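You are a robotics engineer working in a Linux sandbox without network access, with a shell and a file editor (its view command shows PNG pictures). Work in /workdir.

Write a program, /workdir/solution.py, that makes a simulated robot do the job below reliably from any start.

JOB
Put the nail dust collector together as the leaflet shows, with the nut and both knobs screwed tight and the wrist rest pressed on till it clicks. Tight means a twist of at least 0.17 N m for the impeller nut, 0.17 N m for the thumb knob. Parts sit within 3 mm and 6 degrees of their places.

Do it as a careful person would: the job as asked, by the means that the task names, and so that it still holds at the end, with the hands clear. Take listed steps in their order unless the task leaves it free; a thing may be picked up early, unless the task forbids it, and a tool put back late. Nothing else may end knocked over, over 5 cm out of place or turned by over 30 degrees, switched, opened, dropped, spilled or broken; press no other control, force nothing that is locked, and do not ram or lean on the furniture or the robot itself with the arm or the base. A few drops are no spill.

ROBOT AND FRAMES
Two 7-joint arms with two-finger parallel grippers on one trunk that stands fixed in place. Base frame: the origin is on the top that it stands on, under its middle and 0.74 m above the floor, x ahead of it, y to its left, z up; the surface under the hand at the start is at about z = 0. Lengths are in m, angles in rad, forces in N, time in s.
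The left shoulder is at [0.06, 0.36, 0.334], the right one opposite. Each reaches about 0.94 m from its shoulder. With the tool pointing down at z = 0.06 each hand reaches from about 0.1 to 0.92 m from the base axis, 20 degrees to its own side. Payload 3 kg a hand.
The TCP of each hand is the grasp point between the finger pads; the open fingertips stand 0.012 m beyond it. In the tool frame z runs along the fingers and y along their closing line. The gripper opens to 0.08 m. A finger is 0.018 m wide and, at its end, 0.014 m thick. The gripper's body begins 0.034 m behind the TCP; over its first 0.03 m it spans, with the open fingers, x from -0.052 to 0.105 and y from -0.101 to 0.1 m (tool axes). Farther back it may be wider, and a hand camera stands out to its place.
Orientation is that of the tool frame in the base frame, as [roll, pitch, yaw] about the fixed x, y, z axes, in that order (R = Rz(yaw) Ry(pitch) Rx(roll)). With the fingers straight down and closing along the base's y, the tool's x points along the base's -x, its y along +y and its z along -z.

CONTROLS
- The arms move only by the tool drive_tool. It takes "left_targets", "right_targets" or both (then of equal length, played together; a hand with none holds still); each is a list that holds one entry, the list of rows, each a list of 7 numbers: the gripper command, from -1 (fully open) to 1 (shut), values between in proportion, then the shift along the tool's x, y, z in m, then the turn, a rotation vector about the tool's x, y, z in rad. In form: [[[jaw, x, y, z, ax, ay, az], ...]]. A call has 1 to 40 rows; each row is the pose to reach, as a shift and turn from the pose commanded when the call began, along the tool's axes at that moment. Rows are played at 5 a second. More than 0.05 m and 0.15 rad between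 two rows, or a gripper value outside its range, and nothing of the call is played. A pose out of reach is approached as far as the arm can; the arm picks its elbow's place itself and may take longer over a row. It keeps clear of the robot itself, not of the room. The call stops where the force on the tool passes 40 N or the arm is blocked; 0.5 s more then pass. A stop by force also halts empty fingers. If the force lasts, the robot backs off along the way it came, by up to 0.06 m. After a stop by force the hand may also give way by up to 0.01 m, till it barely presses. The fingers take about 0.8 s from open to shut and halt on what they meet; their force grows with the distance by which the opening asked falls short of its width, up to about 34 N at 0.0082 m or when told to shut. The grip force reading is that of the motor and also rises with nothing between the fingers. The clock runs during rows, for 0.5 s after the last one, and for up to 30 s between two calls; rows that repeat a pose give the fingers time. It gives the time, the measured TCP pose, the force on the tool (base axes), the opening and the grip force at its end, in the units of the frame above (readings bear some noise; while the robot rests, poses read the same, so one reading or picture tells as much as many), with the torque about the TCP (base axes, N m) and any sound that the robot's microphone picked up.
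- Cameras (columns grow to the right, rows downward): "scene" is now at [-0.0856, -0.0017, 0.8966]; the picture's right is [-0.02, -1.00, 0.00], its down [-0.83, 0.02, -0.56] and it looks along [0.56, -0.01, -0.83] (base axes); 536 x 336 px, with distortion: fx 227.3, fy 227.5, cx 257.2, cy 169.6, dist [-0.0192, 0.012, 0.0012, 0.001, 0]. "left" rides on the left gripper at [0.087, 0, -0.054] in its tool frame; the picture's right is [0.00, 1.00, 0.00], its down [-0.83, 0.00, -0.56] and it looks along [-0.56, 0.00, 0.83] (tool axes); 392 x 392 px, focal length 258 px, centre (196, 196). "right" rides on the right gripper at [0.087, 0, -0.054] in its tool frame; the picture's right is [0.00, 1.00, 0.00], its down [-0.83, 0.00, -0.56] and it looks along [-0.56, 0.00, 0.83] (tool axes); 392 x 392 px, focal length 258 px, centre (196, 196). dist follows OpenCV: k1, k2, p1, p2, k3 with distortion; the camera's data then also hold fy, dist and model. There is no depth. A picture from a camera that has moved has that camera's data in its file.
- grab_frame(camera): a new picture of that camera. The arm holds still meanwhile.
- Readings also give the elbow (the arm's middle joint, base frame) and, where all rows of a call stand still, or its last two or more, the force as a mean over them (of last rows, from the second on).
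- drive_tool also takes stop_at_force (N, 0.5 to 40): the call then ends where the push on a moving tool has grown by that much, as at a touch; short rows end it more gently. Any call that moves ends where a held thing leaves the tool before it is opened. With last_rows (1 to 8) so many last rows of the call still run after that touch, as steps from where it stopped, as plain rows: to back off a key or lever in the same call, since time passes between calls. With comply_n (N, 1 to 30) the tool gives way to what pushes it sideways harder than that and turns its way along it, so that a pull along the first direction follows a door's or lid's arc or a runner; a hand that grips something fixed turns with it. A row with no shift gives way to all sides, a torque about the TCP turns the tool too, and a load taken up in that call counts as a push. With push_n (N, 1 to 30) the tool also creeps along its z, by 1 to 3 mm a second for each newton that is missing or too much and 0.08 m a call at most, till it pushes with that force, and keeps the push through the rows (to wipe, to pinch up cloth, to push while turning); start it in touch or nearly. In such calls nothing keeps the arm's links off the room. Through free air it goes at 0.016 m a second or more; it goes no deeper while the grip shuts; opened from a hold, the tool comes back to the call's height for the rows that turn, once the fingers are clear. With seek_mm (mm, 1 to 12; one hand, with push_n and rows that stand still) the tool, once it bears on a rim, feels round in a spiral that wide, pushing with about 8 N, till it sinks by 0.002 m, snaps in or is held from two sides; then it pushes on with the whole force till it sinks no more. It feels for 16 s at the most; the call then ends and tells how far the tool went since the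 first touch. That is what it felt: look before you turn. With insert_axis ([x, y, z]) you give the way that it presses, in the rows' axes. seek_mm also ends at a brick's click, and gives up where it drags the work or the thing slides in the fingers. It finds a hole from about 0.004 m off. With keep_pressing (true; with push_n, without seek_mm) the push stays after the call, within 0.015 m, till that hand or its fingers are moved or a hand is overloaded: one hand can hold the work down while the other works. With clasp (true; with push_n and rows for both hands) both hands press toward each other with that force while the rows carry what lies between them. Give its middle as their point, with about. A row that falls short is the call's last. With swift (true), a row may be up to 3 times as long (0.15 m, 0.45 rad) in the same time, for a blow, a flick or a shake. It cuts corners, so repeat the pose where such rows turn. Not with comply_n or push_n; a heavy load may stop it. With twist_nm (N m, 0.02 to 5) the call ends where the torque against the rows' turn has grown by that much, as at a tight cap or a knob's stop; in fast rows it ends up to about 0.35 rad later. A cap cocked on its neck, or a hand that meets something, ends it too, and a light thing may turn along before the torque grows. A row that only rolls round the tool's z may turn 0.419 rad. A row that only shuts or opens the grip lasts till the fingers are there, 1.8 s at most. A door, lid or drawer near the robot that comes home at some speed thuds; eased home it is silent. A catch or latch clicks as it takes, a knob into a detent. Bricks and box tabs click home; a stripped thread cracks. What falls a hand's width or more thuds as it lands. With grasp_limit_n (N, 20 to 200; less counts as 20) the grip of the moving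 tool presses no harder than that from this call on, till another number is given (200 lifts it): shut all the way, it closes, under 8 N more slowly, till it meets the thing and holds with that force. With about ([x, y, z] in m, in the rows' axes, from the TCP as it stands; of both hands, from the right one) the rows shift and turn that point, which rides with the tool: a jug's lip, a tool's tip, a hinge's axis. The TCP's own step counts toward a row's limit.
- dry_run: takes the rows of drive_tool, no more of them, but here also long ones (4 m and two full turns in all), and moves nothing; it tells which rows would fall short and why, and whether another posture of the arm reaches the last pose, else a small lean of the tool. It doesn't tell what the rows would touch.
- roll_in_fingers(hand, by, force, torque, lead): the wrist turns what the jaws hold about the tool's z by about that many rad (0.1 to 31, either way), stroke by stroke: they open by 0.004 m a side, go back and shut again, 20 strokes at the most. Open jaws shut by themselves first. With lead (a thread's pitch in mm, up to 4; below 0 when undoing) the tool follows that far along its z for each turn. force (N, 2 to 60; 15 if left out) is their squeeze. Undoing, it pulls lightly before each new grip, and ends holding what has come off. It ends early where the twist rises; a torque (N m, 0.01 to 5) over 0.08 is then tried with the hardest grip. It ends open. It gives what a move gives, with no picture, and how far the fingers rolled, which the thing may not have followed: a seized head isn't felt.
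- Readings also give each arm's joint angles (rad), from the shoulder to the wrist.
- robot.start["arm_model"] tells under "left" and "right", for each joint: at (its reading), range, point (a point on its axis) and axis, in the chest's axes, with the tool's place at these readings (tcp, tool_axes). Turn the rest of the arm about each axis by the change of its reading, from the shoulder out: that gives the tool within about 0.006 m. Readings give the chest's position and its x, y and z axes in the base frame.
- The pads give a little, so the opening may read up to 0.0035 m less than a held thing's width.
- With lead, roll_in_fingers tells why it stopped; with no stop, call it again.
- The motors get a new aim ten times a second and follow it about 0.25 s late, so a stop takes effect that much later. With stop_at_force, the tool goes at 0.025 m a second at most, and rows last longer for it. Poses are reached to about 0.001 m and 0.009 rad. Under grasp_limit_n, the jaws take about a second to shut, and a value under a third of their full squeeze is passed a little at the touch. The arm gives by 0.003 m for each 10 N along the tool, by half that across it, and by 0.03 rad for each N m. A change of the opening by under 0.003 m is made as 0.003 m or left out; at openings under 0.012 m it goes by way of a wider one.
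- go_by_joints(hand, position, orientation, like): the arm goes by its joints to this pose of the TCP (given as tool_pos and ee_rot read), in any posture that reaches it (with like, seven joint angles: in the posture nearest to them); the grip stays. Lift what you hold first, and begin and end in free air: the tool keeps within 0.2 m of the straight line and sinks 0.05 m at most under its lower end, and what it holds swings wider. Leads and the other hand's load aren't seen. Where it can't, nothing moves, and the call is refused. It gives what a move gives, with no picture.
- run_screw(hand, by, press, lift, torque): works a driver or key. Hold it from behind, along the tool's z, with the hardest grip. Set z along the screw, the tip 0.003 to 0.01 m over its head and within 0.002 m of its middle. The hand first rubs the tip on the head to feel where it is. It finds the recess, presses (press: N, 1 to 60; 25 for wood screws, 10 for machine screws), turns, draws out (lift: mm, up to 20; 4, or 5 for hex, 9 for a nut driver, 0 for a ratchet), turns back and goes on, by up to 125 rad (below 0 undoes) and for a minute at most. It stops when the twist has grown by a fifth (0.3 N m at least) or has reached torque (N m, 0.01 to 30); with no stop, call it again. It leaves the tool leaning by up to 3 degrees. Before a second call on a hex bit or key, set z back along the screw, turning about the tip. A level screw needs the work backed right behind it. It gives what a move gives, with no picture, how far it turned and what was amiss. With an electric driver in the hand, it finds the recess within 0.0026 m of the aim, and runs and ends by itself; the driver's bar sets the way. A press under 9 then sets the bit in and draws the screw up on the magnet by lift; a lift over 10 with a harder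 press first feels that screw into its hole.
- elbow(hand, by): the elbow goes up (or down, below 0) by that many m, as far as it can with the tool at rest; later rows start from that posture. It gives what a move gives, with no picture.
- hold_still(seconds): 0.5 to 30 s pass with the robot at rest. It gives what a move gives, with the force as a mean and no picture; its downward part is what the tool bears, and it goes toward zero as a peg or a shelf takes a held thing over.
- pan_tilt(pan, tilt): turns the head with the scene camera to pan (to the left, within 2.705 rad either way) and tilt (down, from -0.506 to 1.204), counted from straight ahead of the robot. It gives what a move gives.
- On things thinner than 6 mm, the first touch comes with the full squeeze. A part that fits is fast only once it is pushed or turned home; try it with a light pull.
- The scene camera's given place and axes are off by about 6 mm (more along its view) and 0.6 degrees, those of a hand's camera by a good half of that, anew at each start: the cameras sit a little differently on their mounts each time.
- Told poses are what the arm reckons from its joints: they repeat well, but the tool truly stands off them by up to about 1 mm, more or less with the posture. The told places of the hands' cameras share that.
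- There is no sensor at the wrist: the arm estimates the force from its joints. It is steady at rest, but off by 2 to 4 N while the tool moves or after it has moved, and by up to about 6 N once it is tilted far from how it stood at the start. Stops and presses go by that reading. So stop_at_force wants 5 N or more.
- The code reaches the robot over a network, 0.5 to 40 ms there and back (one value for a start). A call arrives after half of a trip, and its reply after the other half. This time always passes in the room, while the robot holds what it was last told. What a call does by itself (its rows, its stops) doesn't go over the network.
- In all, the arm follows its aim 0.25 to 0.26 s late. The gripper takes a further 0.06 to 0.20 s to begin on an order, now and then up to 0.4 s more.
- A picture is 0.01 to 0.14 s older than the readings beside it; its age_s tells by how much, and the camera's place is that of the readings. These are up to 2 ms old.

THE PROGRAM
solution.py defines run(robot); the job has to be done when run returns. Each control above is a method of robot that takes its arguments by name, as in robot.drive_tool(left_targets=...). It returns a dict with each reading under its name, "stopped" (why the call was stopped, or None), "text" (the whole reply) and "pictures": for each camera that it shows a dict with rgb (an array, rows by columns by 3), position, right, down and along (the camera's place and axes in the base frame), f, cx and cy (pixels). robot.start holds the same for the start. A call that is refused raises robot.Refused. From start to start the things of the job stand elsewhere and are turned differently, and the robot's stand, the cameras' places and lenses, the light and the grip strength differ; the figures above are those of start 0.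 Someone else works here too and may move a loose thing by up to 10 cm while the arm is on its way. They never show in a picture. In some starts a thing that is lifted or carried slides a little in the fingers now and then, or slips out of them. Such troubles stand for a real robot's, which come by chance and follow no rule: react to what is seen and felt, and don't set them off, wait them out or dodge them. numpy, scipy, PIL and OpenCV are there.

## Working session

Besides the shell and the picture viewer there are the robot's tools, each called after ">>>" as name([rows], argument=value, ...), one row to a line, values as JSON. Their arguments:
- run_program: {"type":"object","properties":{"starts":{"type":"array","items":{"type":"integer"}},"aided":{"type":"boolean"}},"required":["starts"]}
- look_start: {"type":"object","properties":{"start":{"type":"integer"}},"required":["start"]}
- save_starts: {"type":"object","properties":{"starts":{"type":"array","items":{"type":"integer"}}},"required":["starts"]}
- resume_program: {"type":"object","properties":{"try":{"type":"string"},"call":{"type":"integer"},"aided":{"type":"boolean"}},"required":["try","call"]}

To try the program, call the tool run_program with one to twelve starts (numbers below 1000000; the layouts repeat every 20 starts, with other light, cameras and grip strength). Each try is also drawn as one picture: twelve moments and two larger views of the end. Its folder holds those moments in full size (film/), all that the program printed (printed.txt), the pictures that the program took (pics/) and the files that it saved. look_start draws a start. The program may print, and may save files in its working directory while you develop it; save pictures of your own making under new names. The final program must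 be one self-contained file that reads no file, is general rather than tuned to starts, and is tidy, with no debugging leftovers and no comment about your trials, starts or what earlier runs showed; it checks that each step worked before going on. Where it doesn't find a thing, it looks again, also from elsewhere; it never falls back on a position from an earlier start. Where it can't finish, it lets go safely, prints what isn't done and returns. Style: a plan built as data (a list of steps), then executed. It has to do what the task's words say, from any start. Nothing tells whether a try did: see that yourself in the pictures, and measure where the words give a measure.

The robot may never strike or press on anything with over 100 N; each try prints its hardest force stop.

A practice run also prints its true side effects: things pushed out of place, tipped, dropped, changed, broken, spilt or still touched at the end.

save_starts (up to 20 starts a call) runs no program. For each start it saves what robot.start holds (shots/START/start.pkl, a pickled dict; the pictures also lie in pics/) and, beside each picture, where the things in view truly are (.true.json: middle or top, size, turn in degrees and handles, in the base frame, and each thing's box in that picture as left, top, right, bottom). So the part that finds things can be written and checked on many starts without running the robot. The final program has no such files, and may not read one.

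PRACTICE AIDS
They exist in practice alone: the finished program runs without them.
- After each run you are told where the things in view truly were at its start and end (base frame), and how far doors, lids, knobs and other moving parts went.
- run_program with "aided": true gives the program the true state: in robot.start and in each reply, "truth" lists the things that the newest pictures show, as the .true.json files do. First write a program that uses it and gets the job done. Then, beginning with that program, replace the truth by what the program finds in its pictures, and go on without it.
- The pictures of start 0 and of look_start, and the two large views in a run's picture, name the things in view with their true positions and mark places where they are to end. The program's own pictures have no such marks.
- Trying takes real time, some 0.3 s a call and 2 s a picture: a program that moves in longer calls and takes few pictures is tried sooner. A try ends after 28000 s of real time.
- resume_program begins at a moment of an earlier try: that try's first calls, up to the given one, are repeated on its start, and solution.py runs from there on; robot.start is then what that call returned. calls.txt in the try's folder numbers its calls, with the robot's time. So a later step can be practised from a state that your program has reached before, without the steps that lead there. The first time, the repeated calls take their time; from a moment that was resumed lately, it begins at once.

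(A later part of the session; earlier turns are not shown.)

>>> run_program(starts=[10,8,13,14,15,16,11,19], aided=true)

```text
start 10: the program ran to its end; ended at 2313 s after 1961 calls; force stops 0; side effects: none; picture: runs/027_start10/film.png
truly, at the start (base frame, m): collector housing middle [0.453, 0.034, 0.038], turned 78.0 degrees; fan impeller middle [0.321, -0.321, 0.016], turned -60.0 degrees; pleated filter middle [0.356, 0.405, 0.021], turned -81.0 degrees; top grille middle [0.521, 0.43, 0.021], turned -91.0 degrees; impeller nut middle [0.529, -0.179, 0.014], turned 171.0 degrees; thumb knob middle [0.425, -0.115, 0.014], turned 118.0 degrees; thumb knob middle [0.33, -0.134, 0.014], turned -122.0 degrees; wrist rest middle [0.501, -0.333, 0.017], turned 113.0 degrees; filter board middle [0.451, 0.355, 0.003], turned 91.0 degrees; impeller board middle [0.442, -0.238, 0.003], turned 82.0 degrees
truly, at the end (base frame, m): collector housing middle [0.454, 0.037, 0.038], turned 80.0 degrees; fan impeller middle [0.425, 0.001, 0.069], turned 102.0 degrees; pleated filter middle [0.436, 0.194, 0.028], turned -98.0 degrees; top grille middle [0.46, 0.172, 0.06], turned -92.0 degrees; impeller nut middle [0.529, -0.179, 0.014], turned 171.0 degrees; thumb knob middle [0.425, -0.115, 0.014], turned 118.0 degrees; thumb knob middle [0.33, -0.134, 0.014], turned -122.0 degrees; wrist rest middle [0.525, 0.025, 0.071], turned -100.0 degrees; filter board middle [0.451, 0.356, 0.003], turned 91.0 degrees; impeller board middle [0.442, -0.238, 0.003], turned 82.0 degrees
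while letting go: there is no clear way for the left arm
while letting go: there is no clear way for the left arm
while letting go: there is no clear way for the left arm
while letting go: there is no clear way for the left arm
while letting go: there is no clear way for the left arm
while letting go: there is no clear way for the left arm
while letting go: there is no clear way for the left arm
while letting go: there is no clear way for the left arm
while letting go: there is no clear way for the left arm
while letting go: there is no clear way for the left arm
while letting go: there is no clear way for the left arm
while letting go: there is no clear way for the left arm
while letting go: there is no clear way for the right arm
while letting go: there is no clear way for the right arm
while letting go: there is no clear way for the left arm
while letting go: there is no clear way for the left arm
while letting go: there is no clear way for the left arm
while letting go: there is no clear way for the left arm
while letting go: there is no clear way for the right arm
while letting go: there is no clear way for the right arm

start 8: the program ran to its end; ended at 1915 s after 1652 calls; force stops 0; side effects: none; picture: runs/027_start8/film.png
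truly, at the start (base frame, m): collector housing middle [0.428, -0.071, 0.038], turned 102.0 degrees; fan impeller middle [0.346, -0.369, 0.016], turned 6.0 degrees; pleated filter middle [0.372, 0.356, 0.021], turned -56.0 degrees; top grille middle [0.521, 0.246, 0.021], turned 85.0 degrees; impeller nut middle [0.39, -0.223, 0.014], turned 166.0 degrees; thumb knob middle [0.535, -0.18, 0.014], turned -137.0 degrees; thumb knob middle [0.456, -0.341, 0.02], turned 111.0 degrees; wrist rest middle [0.502, -0.35, 0.017], turned 82.0 degrees; filter board middle [0.448, 0.252, 0.003], turned 85.0 degrees; impeller board middle [0.418, -0.323, 0.003], turned 82.0 degrees
truly, at the end (base frame, m): collector housing middle [0.428, -0.071, 0.038], turned 102.0 degrees; fan impeller middle [0.411, -0.186, 0.045], turned -42.0 degrees; pleated filter middle [0.407, -0.076, 0.069], turned -78.0 degrees; top grille middle [0.456, 0.051, 0.061], turned 96.0 degrees; impeller nut middle [0.39, -0.227, 0.014], turned 169.0 degrees; thumb knob middle [0.535, -0.18, 0.014], turned -136.0 degrees; thumb knob middle [0.456, -0.341, 0.02], turned 111.0 degrees; wrist rest middle [0.498, -0.056, 0.071], turned -78.0 degrees; impeller board middle [0.418, -0.323, 0.003], turned 82.0 degrees; filter board middle [0.449, 0.252, 0.003], turned 85.0 degrees
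while letting go: there is no clear way for the right arm
while letting go: there is no clear way for the right arm
while letting go: there is no clear way for the right arm
while letting go: there is no clear way for the right arm
while letting go: there is no clear way for the right arm
while letting go: there is no clear way for the right arm
while letting go: there is no clear way for the right arm
while letting go: there is no clear way for the right arm
while letting go: there is no clear way for the left arm
while letting go: there is no clear way for the left arm
while letting go: there is no clear way for the right arm
while letting go: there is no clear way for the right arm
while letting go: there is no clear way for the right arm
while letting go: there is no clear way for the right arm

start 13: the program ran to its end; ended at 2726 s after 1925 calls; force stops 1, the hardest at 40 N; side effects: none; picture: runs/027_start13/film.png
truly, at the start (base frame, m): collector housing middle [0.495, -0.155, 0.038], turned 98.0 degrees; fan impeller middle [0.429, -0.498, 0.015], turned 5.0 degrees; pleated filter middle [0.451, 0.259, 0.021], turned 76.0 degrees; top grille middle [0.604, 0.154, 0.021], turned 82.0 degrees; impeller nut middle [0.488, -0.353, 0.014], turned 105.0 degrees; thumb knob middle [0.556, -0.539, 0.014], turned 147.0 degrees; thumb knob middle [0.652, -0.302, 0.014], turned 151.0 degrees; wrist rest middle [0.606, -0.399, 0.017], turned 49.0 degrees; impeller board middle [0.528, -0.401, 0.003], turned 84.0 degrees; filter board middle [0.531, 0.163, 0.003], turned 82.0 degrees; dust collector leaflet middle [0.249, -0.167, 0.133], turned 86.0 degrees
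truly, at the end (base frame, m): collector housing middle [0.495, -0.155, 0.038], turned 98.0 degrees; fan impeller middle [0.463, -0.328, 0.017], turned -123.0 degrees; pleated filter middle [0.473, -0.158, 0.069], turned 97.0 degrees; top grille middle [0.536, -0.027, 0.053], turned 4.0 degrees; impeller nut middle [0.488, -0.353, 0.014], turned 105.0 degrees; thumb knob middle [0.556, -0.539, 0.014], turned 147.0 degrees; thumb knob middle [0.706, -0.283, 0.012], turned 138.0 degrees; wrist rest middle [0.566, -0.145, 0.071], turned -82.0 degrees; impeller board middle [0.528, -0.401, 0.003], turned 84.0 degrees; dust collector leaflet middle [0.251, -0.165, 0.133], turned 86.0 degrees; filter board middle [0.532, 0.166, 0.003], turned 83.0 degrees

start 14: the program ran to its end; ended at 1861 s after 1363 calls; force stops 0; side effects: none; picture: runs/027_start14/film.png
truly, at the start (base frame, m): collector housing middle [0.538, -0.067, 0.038], turned 84.0 degrees; fan impeller middle [0.526, -0.44, 0.016], turned -152.0 degrees; pleated filter middle [0.462, 0.287, 0.021], turned 85.0 degrees; top grille middle [0.612, 0.273, 0.021], turned 85.0 degrees; impeller nut middle [0.476, -0.283, 0.014], turned -134.0 degrees; thumb knob middle [0.567, -0.202, 0.014], turned 160.0 degrees; thumb knob middle [0.471, -0.211, 0.014], turned 169.0 degrees; wrist rest middle [0.617, -0.349, 0.017], turned 92.0 degrees; impeller board middle [0.529, -0.337, 0.003], turned 92.0 degrees; filter board middle [0.539, 0.28, 0.003], turned 85.0 degrees; dust collector leaflet middle [0.242, 0.051, 0.133], turned 99.0 degrees
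truly, at the end (base frame, m): collector housing middle [0.538, -0.067, 0.038], turned 84.0 degrees; fan impeller middle [0.501, -0.207, 0.01], turned 90.0 degrees; pleated filter middle [0.516, -0.065, 0.069], turned 84.0 degrees; top grille middle [0.563, 0.101, 0.049], turned 85.0 degrees; impeller nut middle [0.476, -0.283, 0.014], turned -134.0 degrees; thumb knob middle [0.565, -0.193, 0.012], turned 103.0 degrees; thumb knob middle [0.441, -0.206, 0.012], turned -101.0 degrees; wrist rest middle [0.609, -0.075, 0.071], turned 84.0 degrees; impeller board middle [0.529, -0.337, 0.003], turned 92.0 degrees; filter board middle [0.539, 0.28, 0.003], turned 85.0 degrees

start 15: the program ran to its end; ended at 2363 s after 1640 calls; force stops 0; side effects: none; picture: runs/027_start15/film.png
truly, at the start (base frame, m): collector housing middle [0.528, -0.164, 0.038], turned 82.0 degrees; fan impeller middle [0.43, -0.494, 0.016], turned 11.0 degrees; pleated filter middle [0.494, 0.169, 0.021], turned 92.0 degrees; top grille middle [0.645, 0.173, 0.021], turned 92.0 degrees; impeller nut middle [0.647, -0.511, 0.008], turned -177.0 degrees; thumb knob middle [0.538, -0.412, 0.02], turned -110.0 degrees; thumb knob middle [0.599, -0.524, 0.02], turned 2.0 degrees; wrist rest middle [0.614, -0.374, 0.016], turned 112.0 degrees; filter board middle [0.572, 0.171, 0.003], turned 92.0 degrees; impeller board middle [0.504, -0.434, 0.003], turned 95.0 degrees; dust collector leaflet middle [0.263, -0.102, 0.133], turned 92.0 degrees
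truly, at the end (base frame, m): collector housing middle [0.522, -0.159, 0.038], turned 85.0 degrees; fan impeller middle [0.467, -0.265, 0.044], turned 168.0 degrees; pleated filter middle [0.5, -0.157, 0.069], turned 85.0 degrees; top grille middle [0.541, -0.019, 0.052], turned 103.0 degrees; impeller nut middle [0.647, -0.511, 0.008], turned -177.0 degrees; thumb knob middle [0.538, -0.413, 0.02], turned -110.0 degrees; thumb knob middle [0.599, -0.524, 0.02], turned 2.0 degrees; wrist rest middle [0.594, -0.165, 0.071], turned 85.0 degrees; impeller board middle [0.504, -0.434, 0.003], turned 95.0 degrees

start 16: the program ran to its end; ended at 3287 s after 2175 calls; force stops 0; side effects: none; picture: runs/027_start16/film.png
truly, at the start (base frame, m): collector housing middle [0.549, 0.041, 0.038], turned 97.0 degrees; fan impeller middle [0.498, -0.338, 0.015], turned -108.0 degrees; pleated filter middle [0.463, 0.346, 0.021], turned 90.0 degrees; top grille middle [0.658, 0.423, 0.02], turned 27.0 degrees; impeller nut middle [0.472, -0.142, 0.014], turned -170.0 degrees; thumb knob middle [0.643, -0.102, 0.014], turned 168.0 degrees; thumb knob middle [0.585, -0.298, 0.02], turned -158.0 degrees; wrist rest middle [0.61, -0.224, 0.017], turned -8.0 degrees; impeller board middle [0.548, -0.228, 0.003], turned 89.0 degrees; filter board middle [0.541, 0.346, 0.003], turned 90.0 degrees; dust collector leaflet middle [0.233, -0.005, 0.133], turned 79.0 degrees
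truly, at the end (base frame, m): collector housing middle [0.549, 0.041, 0.038], turned 97.0 degrees; fan impeller middle [0.483, -0.077, 0.045], turned 60.0 degrees; pleated filter middle [0.506, 0.186, 0.018], turned 7.0 degrees; top grille middle [0.527, 0.039, 0.075], turned -84.0 degrees; impeller nut middle [0.472, -0.142, 0.014], turned -170.0 degrees; thumb knob middle [0.732, -0.14, 0.014], turned 48.0 degrees; thumb knob middle [0.585, -0.298, 0.02], turned -158.0 degrees; wrist rest middle [0.62, 0.049, 0.071], turned 97.0 degrees; filter board middle [0.541, 0.347, 0.003], turned 90.0 degrees; impeller board middle [0.548, -0.228, 0.003], turned 89.0 degrees
while letting go: there is no clear way for the left arm
while letting go: there is no clear way for the left arm

start 11: the program ran to its end; ended at 2033 s after 1665 calls; force stops 0; side effects: none; picture: runs/027_start11/film.png
truly, at the start (base frame, m): collector housing middle [0.46, 0.01, 0.038], turned 90.0 degrees; fan impeller middle [0.459, -0.387, 0.016], turned 125.0 degrees; pleated filter middle [0.416, 0.301, 0.021], turned 95.0 degrees; top grille middle [0.581, 0.377, 0.02], turned 9.0 degrees; impeller nut middle [0.508, -0.262, 0.014], turned -57.0 degrees; thumb knob middle [0.498, -0.209, 0.02], turned -31.0 degrees; thumb knob middle [0.589, -0.243, 0.02], turned 119.0 degrees; wrist rest middle [0.398, -0.216, 0.016], turned 119.0 degrees; impeller board middle [0.533, -0.289, 0.003], turned 101.0 degrees; filter board middle [0.494, 0.307, 0.003], turned 95.0 degrees
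truly, at the end (base frame, m): collector housing middle [0.46, 0.01, 0.038], turned 90.0 degrees; fan impeller middle [0.438, 0.01, 0.026], turned -113.0 degrees; pleated filter middle [0.477, 0.159, 0.042], turned 92.0 degrees; top grille middle [0.439, 0.01, 0.075], turned -90.0 degrees; impeller nut middle [0.507, -0.262, 0.014], turned -57.0 degrees; thumb knob middle [0.502, -0.23, 0.018], turned 21.0 degrees; thumb knob middle [0.589, -0.243, 0.02], turned 119.0 degrees; wrist rest middle [0.358, -0.421, 0.011], turned 75.0 degrees; filter board middle [0.494, 0.308, 0.003], turned 94.0 degrees; impeller board middle [0.533, -0.289, 0.003], turned 101.0 degrees
while letting go: there is no clear way for the left arm
while letting go: there is no clear way for the left arm
while letting go: there is no clear way for the left arm
while letting go: there is no clear way for the left arm
while letting go: there is no clear way for the left arm
while letting go: there is no clear way for the left arm
while letting go: there is no clear way for the left arm
while letting go: there is no clear way for the left arm
while letting go: there is no clear way for the left arm
while letting go: there is no clear way for the left arm
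while letting go: there is no clear way for the left arm
while letting go: there is no clear way for the left arm
while letting go: there is no clear way for the left arm
while letting go: there is no clear way for the left arm
while letting go: there is no clear way for the left arm
while letting go: there is no clear way for the left arm
while letting go: there is no clear way for the left arm
while letting go: there is no clear way for the left arm

start 19: the program ran to its end; ended at 2604 s after 2064 calls; force stops 0; side effects: none; picture: runs/027_start19/film.png
truly, at the start (base frame, m): collector housing middle [0.453, -0.017, 0.038], turned 77.0 degrees; fan impeller middle [0.423, -0.347, 0.016], turned -179.0 degrees; pleated filter middle [0.429, 0.391, 0.021], turned 9.0 degrees; top grille middle [0.584, 0.311, 0.021], turned 82.0 degrees; impeller nut middle [0.402, -0.258, 0.012], turned -178.0 degrees; thumb knob middle [0.432, -0.135, 0.014], turned 104.0 degrees; thumb knob middle [0.502, -0.381, 0.02], turned 169.0 degrees; wrist rest middle [0.536, -0.246, 0.017], turned -91.0 degrees; impeller board middle [0.52, -0.283, 0.003], turned 96.0 degrees; filter board middle [0.512, 0.321, 0.003], turned 82.0 degrees; dust collector leaflet middle [0.192, 0.044, 0.133], turned 81.0 degrees
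truly, at the end (base frame, m): collector housing middle [0.453, -0.017, 0.038], turned 77.0 degrees; pleated filter middle [0.448, 0.155, 0.015], turned -101.0 degrees; top grille middle [0.483, 0.111, 0.061], turned 97.0 degrees; impeller nut middle [0.402, -0.258, 0.012], turned -179.0 degrees; thumb knob middle [0.502, -0.381, 0.02], turned 170.0 degrees; wrist rest middle [0.523, -0.033, 0.071], turned -103.0 degrees; filter board middle [0.512, 0.321, 0.003], turned 82.0 degrees; impeller board middle [0.52, -0.283, 0.003], turned 96.0 degrees
while letting go: there is no clear way for the right arm
while letting go: there is no clear way for the right arm
while letting go: there is no clear way for the right arm
while letting go: there is no clear way for the right arm
while letting go: there is no clear way for the right arm
while letting go: there is no clear way for the right arm
while letting go: there is no clear way for the right arm
while letting go: there is no clear way for the right arm
while letting go: there is no clear way for the right arm
while letting go: there is no clear way for the right arm
while letting go: there is no clear way for the right arm
while letting go: there is no clear way for the right arm
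```

```bash
cd /workdir && cat src/3_vision* src/4_arm*
```

```text
# ---------------------------------------------------------------- pictures

def camera_pose(picture):
    return frame(1000 * np.array(picture['position']),
                 np.column_stack([picture[axis] for axis in ('right', 'down', 'along')]))


class View:
    """A picture from a hand's camera."""

    def __init__(self, picture, arm):
        self.arm, self.told = arm, camera_pose(picture)
        self.held = [Thing(arm.load.kind, arm.pose @ arm.load.pose)] if arm.load else []
        self.rgb = cv2.GaussianBlur(picture['rgb'].astype(np.float32), (0, 0), 0.6)
        self.focal = picture['f']
        self.centre = np.array([picture['cx'], picture['cy']]) - 0.5
        self.free = np.zeros(self.rgb.shape[:2], np.float32)
        self.free[1:-8, 1:-1] = 1
        for solid in finger(round(arm.opening), 1) + finger(round(arm.opening), -1):
            corners = self.project(apply(arm.pose, np.vstack(solid)))
            cv2.fillConvexPoly(self.free, cv2.convexHull(np.int32(corners)), 0)
        self.free = cv2.erode(self.free, np.ones((7, 7)))

    def in_tool_frame(self):
        view = copy.copy(self)
        view.told, view.held = self.arm.eye, []
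        return view

    @property
    def camera(self):
        return self.told @ self.arm.mount

    def project(self, points):
        local = apply(inv(self.camera), points)
        return local[..., :2] / np.maximum(local[..., 2:], 1) * self.focal + self.centre

    def read(self, pixels, image=None):
        """The picture (or an image that goes with it) at a 2-D array of pixel positions."""
        return cv2.remap(self.rgb if image is None else image, np.float32(pixels), None,
                         cv2.INTER_CUBIC)

    def nearest_edges(self, pixels, normals, reach):
        """How far along each normal the nearest clear edge lies, and how clear it is (0 to 1)."""
        steps = np.arange(-reach - 1, reach + 1.01, 0.5)
        line = pixels[:, None] + steps[:, None] * normals[:, None]
        aside = normals[:, None, ::-1] * [-1, 1]
        before, on, after = (np.log(self.read(line + k * aside).clip(0) + 30) for k in (-1, 0, 1))
        profile = (before + on + after) / 3
        across = norm(profile[:, 2:] - profile[:, :-2], axis=2)
        lengthwise = norm(after - before, axis=2)[:, 1:-1] / 2
        low, middle, high = across[:, :-2], across[:, 1:-1], across[:, 2:]
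        peak = (middle > low) & (middle >= high) & (middle > 1.2 * lengthwise[:, 1:-1])
        merit = peak * np.sqrt(middle) * np.exp(-1.4 * (steps[2:-2] / reach) ** 2)
        best = np.arange(len(pixels)), merit.argmax(1)
        bend = np.minimum(low[best] - 2 * middle[best] + high[best], -1e-6)
        offset = steps[2:-2][best[1]] + (0.25 * (low[best] - high[best]) / bend).clip(-0.5, 0.5)
        return offset, peak[best] * np.clip((middle[best] - 0.02) / 0.05, 0, 1)


def spot(kind, view, height, yaws):
    """The likeliest places, with one of these yaws, of a thing that stands at this height.

    The picture is turned into a map of the plane of the kind's pattern, and the pattern is laid
    on the map's edges and colours everywhere.
    """
    cell, size = (2.4, 300) if kind.turns else (1.5, 480)
    corner = view.camera[:2, 3] - cell * size / 2
    grid = corner + cell * np.dstack(np.meshgrid(np.arange(size), np.arange(size)))
    plane = height + kind.pattern[0][0, 2]
    pixels = view.project(np.dstack([grid, np.full((size, size), plane)]))
    rgb, free = view.read(pixels).clip(0), view.read(pixels, view.free) > 0.9
    light = np.log(rgb + 30)
    slope = cv2.Sobel(light, -1, 1, 0) / 8 + 1j * cv2.Sobel(light, -1, 0, 1) / 8
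    edges = free * (slope ** 2).sum(2) / ((abs(slope) ** 2).sum(2) + 0.03 ** 2)
    colour = np.log(cv2.GaussianBlur(rgb, (0, 0), 0.7) + 8)
    tinted = free * np.float32(kind.tint(rgb[..., 1], colour[..., 0] - colour[..., 1],
                                         colour[..., 2] - colour[..., 1]))
    points, directions = Shape([], lines=kind.pattern).along(cell / 2)
    half = int(norm(points[:, :2], axis=1).max() / cell) + 2
    merits = []
    for yaw in yaws:
        stencil, area = np.zeros((2 * half + 1,) * 2, complex), np.zeros((2 * half + 1,) * 2)
        column, row = np.int32(apply(turn(z=yaw), points)[:, :2] / cell + half + 0.5).T
        across = np.exp(1j * yaw) * (directions[:, 1] - 1j * directions[:, 0])
        np.add.at(stencil, (row, column), across ** 2 / len(points))
        ring = apply(turn(z=yaw), kind.pattern[0])[:, :2] / cell + half + 0.5
        cv2.fillConvexPoly(area, np.int32(ring), 1)
        real, imag, fill = (
            cv2.filter2D(np.float32(image), -1, np.float32(kernel), borderType=cv2.BORDER_CONSTANT)
            for image, kernel in ((edges.real, stencil.real), (edges.imag, stencil.imag),
                                  (tinted, area / area.sum())))
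        merits.append((real + imag) * (0.2 + 0.8 * fill))
    merit, best = np.max(merits, 0), np.argmax(merits, 0)
    peaks = np.nonzero((merit == cv2.dilate(merit, np.ones((9, 9)))) & (merit > 0.25))
    return [Thing(kind, shift(*grid[at], height) @ turn(z=yaws[best[at]]), score=merit[at],
                  seen_from=view.camera[:3, 3]) for at in zip(*peaks)]


def spot_all(kind, views, height, yaws):
    """What is spotted in any of the pictures, the likeliest first."""
    return sorted((thing for view in views for thing in spot(kind, view, height, yaws)),
                  key=lambda thing: -thing.score)


def match(thing, view, others, reach):
    """Pair the thing's visible edge points with edges in the picture.

    Gives the points, how far each lies from its edge in pixels, how that changes as the point
    moves, and how clear the edge is.
    """
    camera, shape = view.camera, thing.kind.shape
    eye = camera[:3, 3]
    points, directions = shape.outline(apply(inv(thing.pose), eye), max(1.2, shape.radius / 40))
    points, directions = apply(thing.pose, points), directions @ thing.pose[:3, :3].T
    pixels = view.project(points)
    seen = view.read(pixels[None].clip(-9, 999), view.free)[0] > 0.9
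    for other in [thing, *others, *view.held]:
        seen[seen] = ~other.hides(points[seen], eye)
    points, pixels = points[seen], pixels[seen]
    if not seen.any():
        return points, np.zeros(0), points, np.zeros(0)
    normals = (view.project(points + directions[seen]) - pixels)[:, ::-1] * [1, -1]
    normals /= norm(normals, axis=1, keepdims=True) + 1e-9
    offset, clearness = view.nearest_edges(pixels, normals, reach)
    depth = (points - eye) @ camera[:3, 2]
    slope = np.column_stack([view.focal * normals, -((pixels - view.centre) * normals).sum(1)])
    return points, offset, slope @ camera[:3, :3].T / depth[:, None], clearness


SEEN = 0.5                              # the support from which a fit is trusted
FREE = (50, 50, 50, 1, 1, 1)            # how far a fit may go along and about a thing's axes
UPRIGHT = (50, 50, 50, 0, 0, 1)
STANDING = (50, 50, 0, 0, 0, 1)
COARSE, FINE = (12, 8, 6, 4, 3, 2, 2), (4, 3, 2, 2)     # how far edges are sought, in pixels


def fit(guess, views, others=(), freedom=FREE, reaches=COARSE, calibrate=False):
    """Move a thing till its edges lie on those in the pictures; no reaches only rates it.

    With calibrate, the mount of the camera that took the pictures is corrected too.
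    """
    thing = Thing(guess.kind, guess.pose)
    shape = thing.kind.shape
    others = [other for other in others if norm(other.middle - thing.middle)
              < other.kind.shape.radius + shape.radius + 40]
    scale = np.array([*freedom, *np.repeat([6, 0.012], 3) * calibrate], float)
    scale[5] *= thing.kind.turns > 0
    moved = np.zeros(12)
    for reach in reaches:
        rows, offsets, clear = [], [], []
        for view in views:
            points, offset, slope, clearness = match(thing, view, others, reach)
            axes, camera = thing.pose[:3, :3], view.camera
            rows.append(scale * np.hstack([
                slope @ axes, np.cross(points - thing.middle, slope) @ axes,
                -slope @ camera[:3, :3], -np.cross(points - camera[:3, 3], slope) @ camera[:3, :3]]))
            offsets.append(offset)
            clear.append(clearness)
        rows, offsets, clear = np.vstack(rows), np.concatenate(offsets), np.concatenate(clear)
        step = np.zeros(12)
        for spread in reach * np.array([1, 0.5, 0.3, 0.25, 0.25]):
            weighted = rows.T * clear / (1 + ((offsets - rows @ step) / spread) ** 2) / spread ** 2
            step = np.linalg.solve(weighted @ rows + 8 * np.eye(12), weighted @ offsets - 8 * moved)
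        moved += step
        step *= scale
        thing.pose = (thing.pose @ shift(*shape.middle + step[:3]) @ turn(*step[3:6])
                      @ shift(*-shape.middle))
        if calibrate:
            views[0].arm.mount = views[0].arm.mount @ shift(*step[6:9]) @ turn(*step[9:])
    borne_out = []
    for view in views:
        _, offset, slope, clearness = match(thing, view, others, 2)
        borne_out.append(clearness * np.exp(-offset ** 2 / (1 + (0.5 * norm(slope, axis=1)) ** 2)))
    borne_out = np.concatenate(borne_out)
    thing.support = borne_out.sum() / (len(borne_out) + 10)
    thing.score = (borne_out - 0.35).sum()
    return thing


def best_fit(guesses, *args, **kwargs):
    return max((fit(guess, *args, **kwargs) for guess in guesses), key=lambda thing: thing.score)


def polished(thing, views, others):
    """Fit again from a little off, for as long as that finds something better."""
    nudges = [shift(z=rise) @ turn(0.07 * np.cos(way), 0.07 * np.sin(way))
              for way, rise in zip(around(12), itertools.cycle((0, 3, -3)))]
    while True:
        guesses = [Thing(thing.kind, thing.pose @ nudge) for nudge in nudges]
        better = best_fit(guesses, views, others, reaches=COARSE[2:])
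        if better.score < thing.score + 10:
            return thing
        thing = better


def levelled(thing, views, others):
    """The thing as standing level, unless the pictures speak against that."""
    middle = thing.kind.shape.middle
    guess = Thing(thing.kind, level(thing.pose @ shift(*middle)) @ shift(*-middle))
    upright = fit(guess, views, others, UPRIGHT, FINE)
    return upright if tilt(thing.pose) < 0.2 and upright.support > thing.support - 0.07 else thing


def shade(thing, views, others):
    """How bright the darker parts of a thing are beside the pictures as a whole."""
    shades = []
    for view in views:
        points = match(thing, view, others, 2)[0]
        if len(points) > 20:
            inside = view.project(thing.middle + 0.7 * (points - thing.middle))
            shades.append(np.percentile(view.read(inside[None])[..., 1], 30)
                          / np.median(view.rgb[..., 1]))
    return min(shades, default=1.0)


# ---------------------------------------------------------------- the arms

TOUCH = 7                       # N; a push that has grown by this much is a touch
NEAREST, FARTHEST = 230, 705    # how far from the shoulder the wrist works


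class Arm:
    """One arm: where it is, what it holds, and how it moves."""

    def __init__(self, robot, side):
        self.robot, self.side, self.sign = robot, side, 1 if side == 'left' else -1
        model = robot.start['arm_model'][side]
        self.shoulder = 1000 * (np.array(model['point'][0]) + robot.start['chest position'])
        self.roll_range, self.easy_joints = model['range'][6], model['at']
        self.parking = shift(470, self.sign * 470, 330) @ DOWN
        self.jaw = -1.0
        self.load = None            # the Thing in the fingers, in the tool frame
        self.width = 0.0            # the opening at which it was gripped
        self.home = None            # the pose of the tool at which it can be put back
        self.lost_at = None         # where a load last slipped out
        self.sounds = []            # what was heard while it moved
        self.mount = np.eye(4)      # from the camera's told pose to its true one
        self.note(robot.start)
        self.aim = self.pose        # the pose last commanded
        self.eyes = [inv(self.pose) @ camera_pose(robot.start['pictures'][side])]

    @property
    def eye(self):
        """The camera's told pose in the tool frame."""
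        mean = np.mean(self.eyes, axis=0)
        return frame(mean[:3, 3], mean[:3, :3])

    def note(self, reply):
        """Take in the readings of a reply."""
        position, angles, opening, elbow, self.force, self.moment = (
            np.array(reply[f'{self.side}_{name}'])
            for name in ('tool_pos', 'ee_rot', 'gripper_width', 'elbow', 'ft_force', 'moment'))
        self.pose = frame(1000 * position, Rotation.from_euler('xyz', angles).as_matrix())
        self.opening, self.elbow = 1000 * float(opening), 1000 * elbow
        self.last_joint = reply[f'{self.side}_joint angles'][6]
        self.sounds += [line for line in reply['text'].splitlines() if line.startswith('heard')]
        if reply['stopped']:
            self.aim = self.pose
        if self.load and self.opening < 0.4 * self.width:
            name, self.load, self.lost_at = self.load.kind.name, None, self.pose[:3, 3]
            raise Setback(f'the {name} slipped out of the fingers')
        return reply

    def order(self, control, **arguments):
        """Call a control that moves this arm; gives its reply."""
        try:
            return getattr(self.robot, control)(**arguments)
        except self.robot.Refused as refusal:
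            raise Setback(f'the {self.side} arm refused: {refusal}') from refusal

    def look(self):
        picture = self.robot.grab_frame(camera=self.side)['pictures'][self.side]
        self.eyes.append(inv(self.pose) @ camera_pose(picture))
        return View(picture, self)

    def check_load(self):
        """See how far the load has slid out of the fingers; gives the picture."""
        view, load = self.look(), self.load
        views = [view.in_tool_frame()]
        guesses = [Thing(load.kind, shift(z=slide) @ load.pose) for slide in np.arange(-3, 10, 0.5)]
        slid = best_fit(guesses, views, reaches=())
        if not load.kind.small:
            sagged = best_fit(guesses[::4], views, freedom=(2, 0, 5, 0, 0.2, 0))
            slid = sagged if sagged.support > slid.support + 0.2 else slid
        if slid.support > SEEN:
            self.load = slid
        return view

    def posture(self, pose):
        """About where wrist and elbow lie for a pose of the tool, and the last joint's angle."""
        wrist = hub = apply(pose, [0, 0, -207])
        for _ in range(2):
            reach = wrist - self.shoulder
            ahead, length = unit(reach), norm(reach)
            along = min((327 ** 2 - 393 ** 2 + length ** 2) / (2 * length), 327)
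            elbow = (self.shoulder + along * ahead
                     + np.sqrt(max(327 ** 2 - along ** 2, 0)) * unit([0, 0, 1] - ahead[2] * ahead))
            back = unit((elbow - hub) @ pose[:3, :2])
            wrist = hub + 88 * pose[:3, :2] @ back
        lowest = np.mean(self.roll_range) - np.pi
        return wrist, elbow, (self.sign * np.arctan2(back[1], back[0]) - lowest) % (2 * np.pi) + lowest

    def roll(self, pose):
        return self.posture(pose)[2]

    def reaches(self, pose):
        """Whether the arm takes a pose with its elbow up and its joints short of their ends."""
        wrist, elbow, roll = self.posture(pose)
        elbow, shoulder = apply(inv(pose), [elbow, self.shoulder])[:, :2]
        return (self.roll_range[0] + 0.45 < roll < self.roll_range[1] - 0.45
                and NEAREST < norm(wrist - self.shoulder) < FARTHEST
                and elbow @ unit(shoulder) > 90)

    def uncramped(self, pose):
        """The pose, moved outward if it lies too near the shoulder."""
        outward = shift(*10 * unit((pose[:3, 3] - self.shoulder) * [1, 1, 0]))
        while norm(self.posture(pose)[0] - self.shoulder) < NEAREST + 5:
            pose = outward @ pose
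        return pose

    def path(self, start, goal, step, unwind=False):
        """Poses on a line from start to goal; unwinding, it rolls as the last joint allows."""
        change = inv(start) @ goal
        lean, roll = rotvec(swing(change)), heading(change)
        if unwind:
            allowed = self.sign * (self.last_joint - self.roll(goal))
            roll += 2 * np.pi * round((allowed - roll) / (2 * np.pi))
        count = 1 + int(max(norm(change[:3, 3]) / step, (norm(lean) + abs(roll)) / 0.14))
        return [start @ shift(*part * change[:3, 3]) @ turn(*part * lean) @ turn(z=part * roll)
                for part in np.arange(1, count + 1) / count]

    def targets(self, poses):
        return {self.side + '_targets': [[
            [self.jaw, *(change[:3, 3] / 1000).tolist(), *rotvec(change).tolist()]
            for change in inv(self.aim) @ np.array(poses)]]}

    def can_follow(self, poses):
        sparse = poses[::-1 - len(poses) // 40][::-1]
        return 'every row is in reach' in self.order('dry_run', **self.targets(sparse))['text']

    def drive(self, poses, **options):
        """One call that plays these poses; gives its reply."""
        reply = self.order('drive_tool', **self.targets(poses), **options)
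        self.aim = poses[-1]
        return self.note(reply)

    def follow(self, poses):
        """Go through free air and come to rest."""
        poses = poses + poses[-1:]
        for first in range(0, len(poses), 20):
            reply = self.drive(poses[first:first + 20])
            if reply['stopped']:
                raise Setback(f"the {self.side} arm was stopped: {reply['stopped']}")
        miss = inv(poses[-1]) @ self.pose
        if norm(miss[:3, 3]) > 2 or norm(rotvec(miss)) > 0.02:
            self.aim = self.pose
        if norm(miss[:3, 3]) > 12 or norm(rotvec(miss)) > 0.12:
            raise Setback(f'the {self.side} arm fell short of its goal')

    def move(self, goal):
        self.follow(self.path(self.aim, goal, 40))

    def untangle(self):
        """Rise as far as may be, and go by the joints to park in an easy posture."""
        self.drive([shift(z=rise) @ self.aim for rise in (30, 60, 90, 120)])
        self.aim, position = self.pose, self.parking[:3, 3] / 1000
        angles = Rotation.from_matrix(self.parking[:3, :3]).as_euler('xyz')
        self.note(self.order('go_by_joints', hand=self.side, position=position.tolist(),
                             orientation=angles.tolist(), like=self.easy_joints))
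        self.aim = self.pose

    def back_off(self):
        """Lift the tool off whatever it may be touching."""
        if self.pose[2, 3] < 130:
            self.drive([shift(z=rise) @ self.aim for rise in (20, 40, 40)])
            self.aim = self.pose

    def raise_elbow(self):
        """Bring the elbow back to the top of its circle if it has wandered off."""
        highest = self.posture(self.pose)[1]
        if norm(highest - self.elbow) > 90:
            rise = float(highest[2] - self.elbow[2]) / 1000
            self.note(self.order('elbow', hand=self.side, by=max(rise, 0.01)))

    def feel(self, goal, step=2.0):
        """Go slowly toward a pose; gives whether the tool touched something."""
        poses = self.path(self.aim, goal, step)
        return any(self.drive(poses[first:first + 40], stop_at_force=TOUCH)['stopped']
                   for first in range(0, len(poses), 40))

    def creep(self, goal, way, gaps=(9, 5, 2, 0)):
        """Come to a pose along a direction, closing in on that line; gives whether it touched."""
        trim = np.eye(4)
        for gap in gaps:
            target = shift(*-gap * np.array(way)) @ goal
            if self.feel(target @ trim, step=4):
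                return True
            miss = inv(self.pose) @ target
            trim = trim @ shift(*0.7 * miss[:2, 3]) @ turn(*0.5 * rotvec(miss))
        return False

    def open_to(self, opening):
        self.load, self.jaw = None, float(np.clip(1 - opening / 40, -1, 1))
        self.drive([self.aim] * 2)

    def shut(self):
        self.jaw = 1.0
        self.drive([self.aim] * 2)

    def roll_in_fingers(self, width, **arguments):
        """Turn a thing of this width stroke by stroke; gives whether its twist ended that."""
        reply = self.note(self.order('roll_in_fingers', hand=self.side, **arguments))
        self.aim, self.jaw = self.pose, float(np.clip(1 - self.opening / 40, -1, 1))
        if self.opening < width - 3:
            self.open_to(width + 12)
            raise Setback('the fingers found nothing to turn')
        return 'rose to the torque' in reply['text']
```

```bash
cd /workdir && sed -n 1,360p src/5_job.py
```

```text
# ---------------------------------------------------------------- the bench

STATIONS = [                    # where the cameras look down from: first, and when looking again
    [('left', 550, 290), ('right', 520, -60), ('right', 550, -350)],
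    [('left', 440, 420), ('left', 620, 140), ('right', 620, -180), ('right', 440, -480)],
    [('left', 620, 430), ('left', 450, 130), ('right', 450, -170), ('right', 620, -500)]]


class Bench:
    """What stands where, and how the arms look at it and move about in it."""

    def __init__(self, robot):
        self.arms = {side: Arm(robot, side) for side in ('left', 'right')}
        self.housing = self.leaflet = None
        self.loose = []             # Things that were spotted on the table in the last survey
        self.doubtful = []          # and what else might be a part, there or on the housing
        self.fitted = []            # Things that are assembled, in the housing's frame
        self.setbacks = 0           # how many the step in hand has met
        self.dice = np.random.default_rng(0)

    def things(self, but=None):
        """Everything that is known, less what lies at the place of the given thing."""
        fixed = [thing for thing in (self.housing, self.leaflet) if thing]
        loose = [thing for thing in self.loose if but is None or but.distance(thing.middle) > 8]
        return fixed + loose + self.assembled()

    def assembled(self):
        return [Thing(part.kind, self.housing.pose @ part.pose) for part in self.fitted]

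    def over_housing(self, thing):
        return bool(self.housing.distance([*thing.middle[:2], 8]) < 0)

    def other(self, arm):
        return self.arms['left' if arm.side == 'right' else 'right']

    def arm_for(self, point):
        """Gives the arm nearest to a point, with the other one out of its way."""
        arm = min(self.arms.values(), key=lambda arm: norm(arm.shoulder - point))
        self.park(self.other(arm))
        return arm

    # -- moving about

    def clearance(self, arm, pose, things, opening=None):
        """About how far the arm stays from table and things: as it is, or empty at this opening."""
        bodies = [Thing(hand(round(opening or arm.opening)), pose)]
        if arm.load and not opening:
            bodies.append(Thing(arm.load.kind, pose @ arm.load.pose))
        forearm = np.linspace(*arm.posture(pose)[:2], 8)
        lowest = min(apply(body.pose, body.kind.shape.points)[:, 2].min() for body in bodies)
        return min(lowest + 1, *[thing.distance(forearm).min() - 70 for thing in things],
                   *[body.gap(thing) for body in bodies for thing in things], 25)

    def choose(self, arm, options, things, usable=lambda note: True):
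        """Of (cost, tool pose, opening, note), the pose and note with the best room for its cost.

        After setbacks the costs are shaken, so that the same choice is not made over and over.
        """
        options = [(cost + self.dice.uniform(0, self.setbacks), *rest) for cost, *rest in options]
        best, best_worth = None, -np.inf
        for cost, pose, opening, note in sorted(options, key=lambda option: option[0]):
            if 8 - cost <= best_worth:
                break
            room = 8 if arm.reaches(pose) else 0
            for back in (0, 15, 40):
                if room > 1.5:
                    room = min(room, self.clearance(arm, pose @ shift(z=-back), things, opening))
            if room > 1.5 and room - cost > best_worth and usable(note):
                best, best_worth = (pose, note), room - cost
        return best

    def travel(self, arm, goal, but=None):
        """Go to a pose in free air by the lowest way that is clear and that the arm can follow."""
        arm.raise_elbow()
        things, start = self.things(but), arm.aim
        needed = min(12, *[self.clearance(arm, pose, things) - 1 for pose in (start, goal)])
        ways = [(0, 0)] * int(norm(goal[:2, 3] - start[:2, 3]) < 30)
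        ways += [(height, 0) for height in (80, 95, 110, 125, 145, 170, 230)]
        for height, out in ways + [(260, 80), (340, 80)]:
            up, over = (arm.uncramped(shift(out, 0, max(height - pose[2, 3], 0)) @ pose)
                        for pose in (start, goal))
            legs = [(one, two, unwind) for one, two, unwind in
                    ((start, up, False), (up, over, True), (over, goal, False))
                    if not np.allclose(one, two, atol=1e-3)]
            poses = [pose for *ends, unwind in legs for pose in arm.path(*ends, 20, unwind)]
            if (all(self.clearance(arm, pose, things) >= needed for pose in poses)
                    and arm.can_follow(poses + [goal])):
                for _, stop, unwind in legs:
                    arm.follow(arm.path(arm.aim, stop, 40, unwind))
                    arm.raise_elbow()
                return
        raise Setback(f'there is no clear way for the {arm.side} arm')

    def park(self, arm):
        self.travel(arm, arm.parking)

    # -- looking

    def survey(self, stations, kinds):
        """Look at the whole table from above; find housing, leaflet and parts of these kinds."""
        views = []
        for side, group in itertools.groupby(stations, key=lambda station: station[0]):
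            arm = self.arms[side]
            if self.housing:
                self.park(self.other(arm))
            arm.open_to(80)
            for _, x, y in group:
                camera = frame([x, y, 440], np.array([[0, 1, 0], [1, 0, 0], [0, 0, -1]]))
                self.travel(arm, camera @ inv(arm.eye))
                views.append(arm.look())
            self.park(arm)
        self.housing = self.standing(HOUSING, views, around(90), self.housing)
        self.leaflet = self.standing(LEAFLET, views, np.linspace(0.85, 2.3, 30), self.leaflet)
        self.spot_parts(views, kinds)
        return views

    def standing(self, kind, views, yaws, known):
        """The housing or the leaflet as the pictures show it, or else as it was last seen."""
        guesses = spot_all(kind, views, 0, yaws)[:3] + [known] * bool(known)
        others = [thing for thing in self.things() if thing.kind is not kind]
        found = best_fit(guesses, views, others, STANDING, COARSE[2:]) if guesses else None
        if found and found.support > 0.8 * SEEN:
            return found
        if known is None:
            raise Setback(f'the {kind.name} is not to be seen')
        return known

    def spot_parts(self, views, kinds):
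        """Note where parts of these kinds seem to lie, on the table or astray on the housing."""
        self.loose, self.doubtful = [], []
        for kind, stray in itertools.product(dict.fromkeys(kinds), (False, True)):
            found, count = [], kinds.count(kind)
            screens = [self.leaflet] if stray else [self.leaflet, self.housing]
            yaws = around(72)[:36] if kind.turns else [0.0]
            for thing in spot_all(kind, views, DECK - 10 if stray else 3, yaws):
                if (self.over_housing(thing) == stray and len(found) < 2 * count
                        and not any(other.covers(thing) for other in found + self.loose)
                        and not any(screen.hides(thing.middle[None], thing.seen_from)[0]
                                    for screen in screens)):
                    found.append(thing)
            sure = 0 if stray else count
            self.loose += found[:sure]
            self.doubtful += found[sure:]

    def look_round(self, arm, point, height, but=None):
        """Three pictures of a point from as many sides, with the tool upright over it."""
        things, phase = self.things(but), self.dice.uniform(0, 0.26)
        for rise in (0, 25, 50, 100):
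            over = arm.uncramped(shift(*point) @ shift(z=height + rise) @ DOWN)
            ring = [over @ turn(z=phase) @ spin for spin in ALL_ROUND]
            ring = [pose for pose in ring if arm.reaches(pose)
                    and self.clearance(arm, pose, things) > 10
                    and not any(thing.hides([point + [0, 0, 6]], (pose @ arm.eye)[:3, 3])[0]
                                for thing in (self.housing, self.leaflet))]
            if len(ring) >= 7:
                break
        else:
            return []
        ring.sort(key=arm.roll, reverse=bool(arm.last_joint > np.mean(arm.roll_range)))
        views = []
        for sixth in (1, 3, 5):
            self.travel(arm, ring[len(ring) * sixth // 6], but)
            views.append(arm.look())
        return views

    def measure_housing(self, views, extra=(), calibrate=False):
        if not views:
            raise Setback('there is no room for a close look at the housing')
        others = [thing for thing in self.things() if thing is not self.housing] + list(extra)
        on_table = Thing(HOUSING, shift(z=-self.housing.pose[2, 3]) @ self.housing.pose)
        housing = fit(on_table, views, others, STANDING, calibrate=calibrate)
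        if min(housing.support, 1.3 * fit(housing, views[-1:], others, reaches=()).support) < SEEN:
            raise Setback('the housing is not where it was')
        self.housing = housing

    def calibrate(self, arm):
        """Find how the camera sits on the hand, from pictures of the housing."""
        arm.mount = np.eye(4)
        over = apply(self.housing.pose, [0, -15, DECK])
        views = self.look_round(arm, over, 130) + self.look_round(arm, over, 60)
        for _ in range(2):
            self.measure_housing(views, calibrate=True)
        self.park(arm)

    def identify(self, guess, views):
        """Gives the loose part that close pictures show where something was spotted, or None."""
        others = self.things(but=guess)
        kinds = (NUT, KNOB) if guess.kind is SMALL else (guess.kind,)
        for askew in (False, True):
            if not askew and self.over_housing(guess) and guess.seen_from is not None:
                continue
            found = [polished(best_fit(resting_poses(guess, kind, askew), views, others),
                              views, others) for kind in kinds]
            part = max(found, key=lambda thing: thing.score)
            kind = part.kind
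            if kind.small:
                kind = KNOB if shade(part, views, others) < 0.4 else NUT
            part = best_fit([way for thing in found for way in ways_up(thing, kind)],
                            views, others, reaches=COARSE[2:])
            part = levelled(polished(part, views, others), views, others)
            fitted = any(other.kind is kind and norm(other.middle - part.middle) < 10
                         for other in self.assembled())
            if part.support > SEEN + 0.05 * (tilt(part.pose) > 0.01) and not fitted:
                return part
        return None


# ---------------------------------------------------------------- handling the parts

LEANS = np.radians([0, 15, -15, 30, -30, 45, -45, 60, -60, 75, -75, 90])
SHELVES = [(0, PEG_Y, DECK), (75, -86, DECK), (-75, -86, DECK)]     # level places on the housing


class Handler(Bench):
    """Finding the parts and getting them into the fingers, upright and in line."""

    def __init__(self, robot):
        super().__init__(robot)
        self.steps = []             # the steps that remain, the one in hand first
        self.judged = []            # where close looks were taken, and the kind that each showed
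        self.sighted_by = None      # the arm that measured the housing since the last survey

    def survey_for_parts(self, stations):
        """Survey the table for the parts that are still to be fitted, the large ones first."""
        kinds, self.sighted_by = [step.kind for step in self.steps], None
        return self.survey(stations, [kind for kind in kinds if not kind.small]
                           + [SMALL for kind in kinds if kind.small])

    def sight(self, arm):
        """Measure the housing round the seat that is to be filled; gives the pictures."""
        step = self.steps[0]
        over = apply(self.housing.pose, [*step.seat[:2], step.entry + 20])
        views = self.look_round(arm, over, 45 + 0.3 * step.kind.shape.radius)
        self.measure_housing(views, [Thing(step.kind, self.housing.pose @ shift(*step.seat))])
        self.sighted_by = arm
        return views

    def promise(self, guess, kind, views):
        """How likely it is that something spotted is a part of this kind."""
        worth = min(guess.score, 0.65) - 0.35 * self.over_housing(guess)
        for arm in self.arms.values():
            if arm.lost_at is not None:
                worth += 0.6 * np.exp(-(norm(arm.lost_at[:2] - guess.middle[:2]) / 80) ** 2)
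        verdicts = [seen for at, seen in self.judged if norm(at[:2] - guess.middle[:2]) < 12]
        if verdicts:
            return worth + (1 if verdicts[-1] is kind else -1)
        if kind.small:
            lightness = np.clip(shade(guess, views, []) - 0.52, -0.2, 0.2)
            worth += 0.6 * (lightness if kind is NUT else -lightness)
        return worth

    def find(self, kind, hint=None):
        """Gives the arm to use, a part of this kind and close pictures of it."""
        for stations in [None] * bool(hint) + STATIONS:
            guesses = [hint]
            if stations:
                views = self.survey_for_parts(stations)
                guesses = [thing for thing in self.loose + self.doubtful
                           if thing.kind is (SMALL if kind.small else kind)]
                guesses.sort(key=lambda thing: -self.promise(thing, kind, views))
            for guess in guesses[:5]:
                arm = self.arm_for(guess.middle)
                if self.sighted_by is not arm:
                    self.sight(arm)
                height = 60 + 0.3 * guess.kind.shape.radius
                close = self.look_round(arm, guess.middle, height, but=guess)
                part = self.identify(guess, close) if close else None
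                self.judged.append((guess.middle, part and part.kind))
                if part and part.kind is kind:
                    return arm, part, close
        raise Setback(f'the {kind.name} is not to be found')

    def open_places(self, kind, near):
        """Places on the table beside the housing with room for a part, the best first."""
        grid = itertools.product((-80, -40, 0, 40), np.arange(-350, 351, 25), [0])
        places = self.housing.middle * [1, 1, 0] + list(grid)
        room = np.min([thing.distance(places + [0, 0, 12]) for thing in self.things()], axis=0)
        room -= kind.shape.radius
        order = np.argsort(norm(places - near, axis=1) / 8 - np.minimum(room, 70))
        return [shift(*places[index]) for index in order if room[index] > 8][:12:3]

    def placings(self, arm, load, place, opening, spins):
        """The ways to hold a load at a place, as options for choose."""
        for spin in spins:
            pose = place @ spin @ inv(load.pose)
            yield 0.5 * abs(arm.roll(pose) - np.mean(arm.roll_range)), pose, opening, place @ spin

    def shelving(self, arm, load):
        """The tool's pose and the place for standing a load upright, or None."""
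        places = ([self.housing.pose @ shift(*shelf) for shelf in SHELVES] if load.kind.small
                  else self.open_places(load.kind, arm.pose[:3, 3]))
        for place in places:
            options = self.placings(arm, load, place, load.kind.grip.opening, ALL_ROUND)
            choice = self.choose(arm, options, self.things())
            if choice:
                return choice

    def grips(self, kind, pinch, leans):
        banks = (0, 0.2, -0.2) if kind.turns else [0]
        return [Grip(pinch, *way) for way in
                itertools.product(leans, banks, set(np.linspace(-1, 1, 5) * pinch.slack))]

    def plan_grasp(self, arm, part):
        """The best way to take a part: the tool's pose, and the part's spin and the grip."""
        kind, options = part.kind, []

        @lru_cache(maxsize=None)
        def usable(grip):
            load = Thing(kind, inv(grip.pose))
            if not kind.small and Thing(hand(round(grip.opening)), np.eye(4)).gap(load) < 0.5:
                return False
            if grip.pinch is not kind.grip.pinch:
                return bool(self.plan_passing(arm, load, grip.pinch.width))
            return grip.lean == 0 or bool(self.shelving(arm, load))

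        for pinch in kind.pinches:
            for grip, spin in itertools.product(self.grips(kind, pinch, LEANS), kind.spins):
                pose = part.pose @ spin @ grip.pose
                if tilt(pose @ DOWN) < 0.85:
                    cost = (4 * tilt(pose @ DOWN) + 3 * abs(pose[2, 1]) + 15 * abs(grip.bank)
                            + 0.06 * abs(grip.along) + 0.2 * abs(arm.roll(pose) - arm.last_joint)
                            + (3 * (grip.lean != 0) + 4 * abs(grip.lean)
                               if pinch is kind.grip.pinch else 12))
                    options.append((cost, pose, grip.opening, (spin, grip)))
        return self.choose(arm, options, self.things(but=part), lambda note: usable(note[1]))

    def pick(self, arm, part, views, spin, grip):
        """Take a part up with one of its grips."""
        kind, others, upright = part.kind, self.things(but=part), tilt(part.pose) < 1e-3
        arm.open_to(grip.opening + 30)
        self.travel(arm, part.pose @ spin @ grip.pose @ shift(z=-40), but=part)
        last = arm.look()
        part = fit(part, [*views, last], others, UPRIGHT if upright else FREE, FINE)
        if fit(part, [last], others, reaches=()).support < 0.6 * SEEN:
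            raise Setback(f'the {kind.name} is not where it was')
        self.reach_round(arm, part, part.pose @ spin @ grip.pose, grip.opening)
        self.grasp(arm, Thing(kind, part.pose @ spin), grip)
        self.lift(arm, part)

    def reach_round(self, arm, part, pose, opening):
        """Bring the open fingers round a part from just above it."""
        arm.open_to(opening)
        if arm.creep(pose, pose[:3, 2], gaps=(20, 9, 4, 0)):
            if norm(arm.pose[:3, 3] - pose[:3, 3]) > 5:
                raise Setback(f'the fingers met something on their way to the {part.kind.name}')
            arm.move(arm.aim @ shift(z=-1.5))

    def grasp(self, arm, part, grip):
        """Shut the fingers on a part and reckon how it lies between them."""
        arm.shut()
        if abs(arm.opening - (grip.pinch.width - 1)) > 2.5:
            arm.open_to(grip.opening)
            raise Setback(f'the fingers did not close on the {part.kind.name} as they should')
        pads = inv(arm.pose) @ part.pose @ grip.pads
        pads = shift(pads[0, 3], 0, pads[2, 3]) @ turn(y=np.arctan2(pads[0, 2], pads[2, 2]))
        arm.load, arm.width = Thing(part.kind, pads @ inv(grip.pads)), arm.opening

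    def lift(self, arm, part):
```

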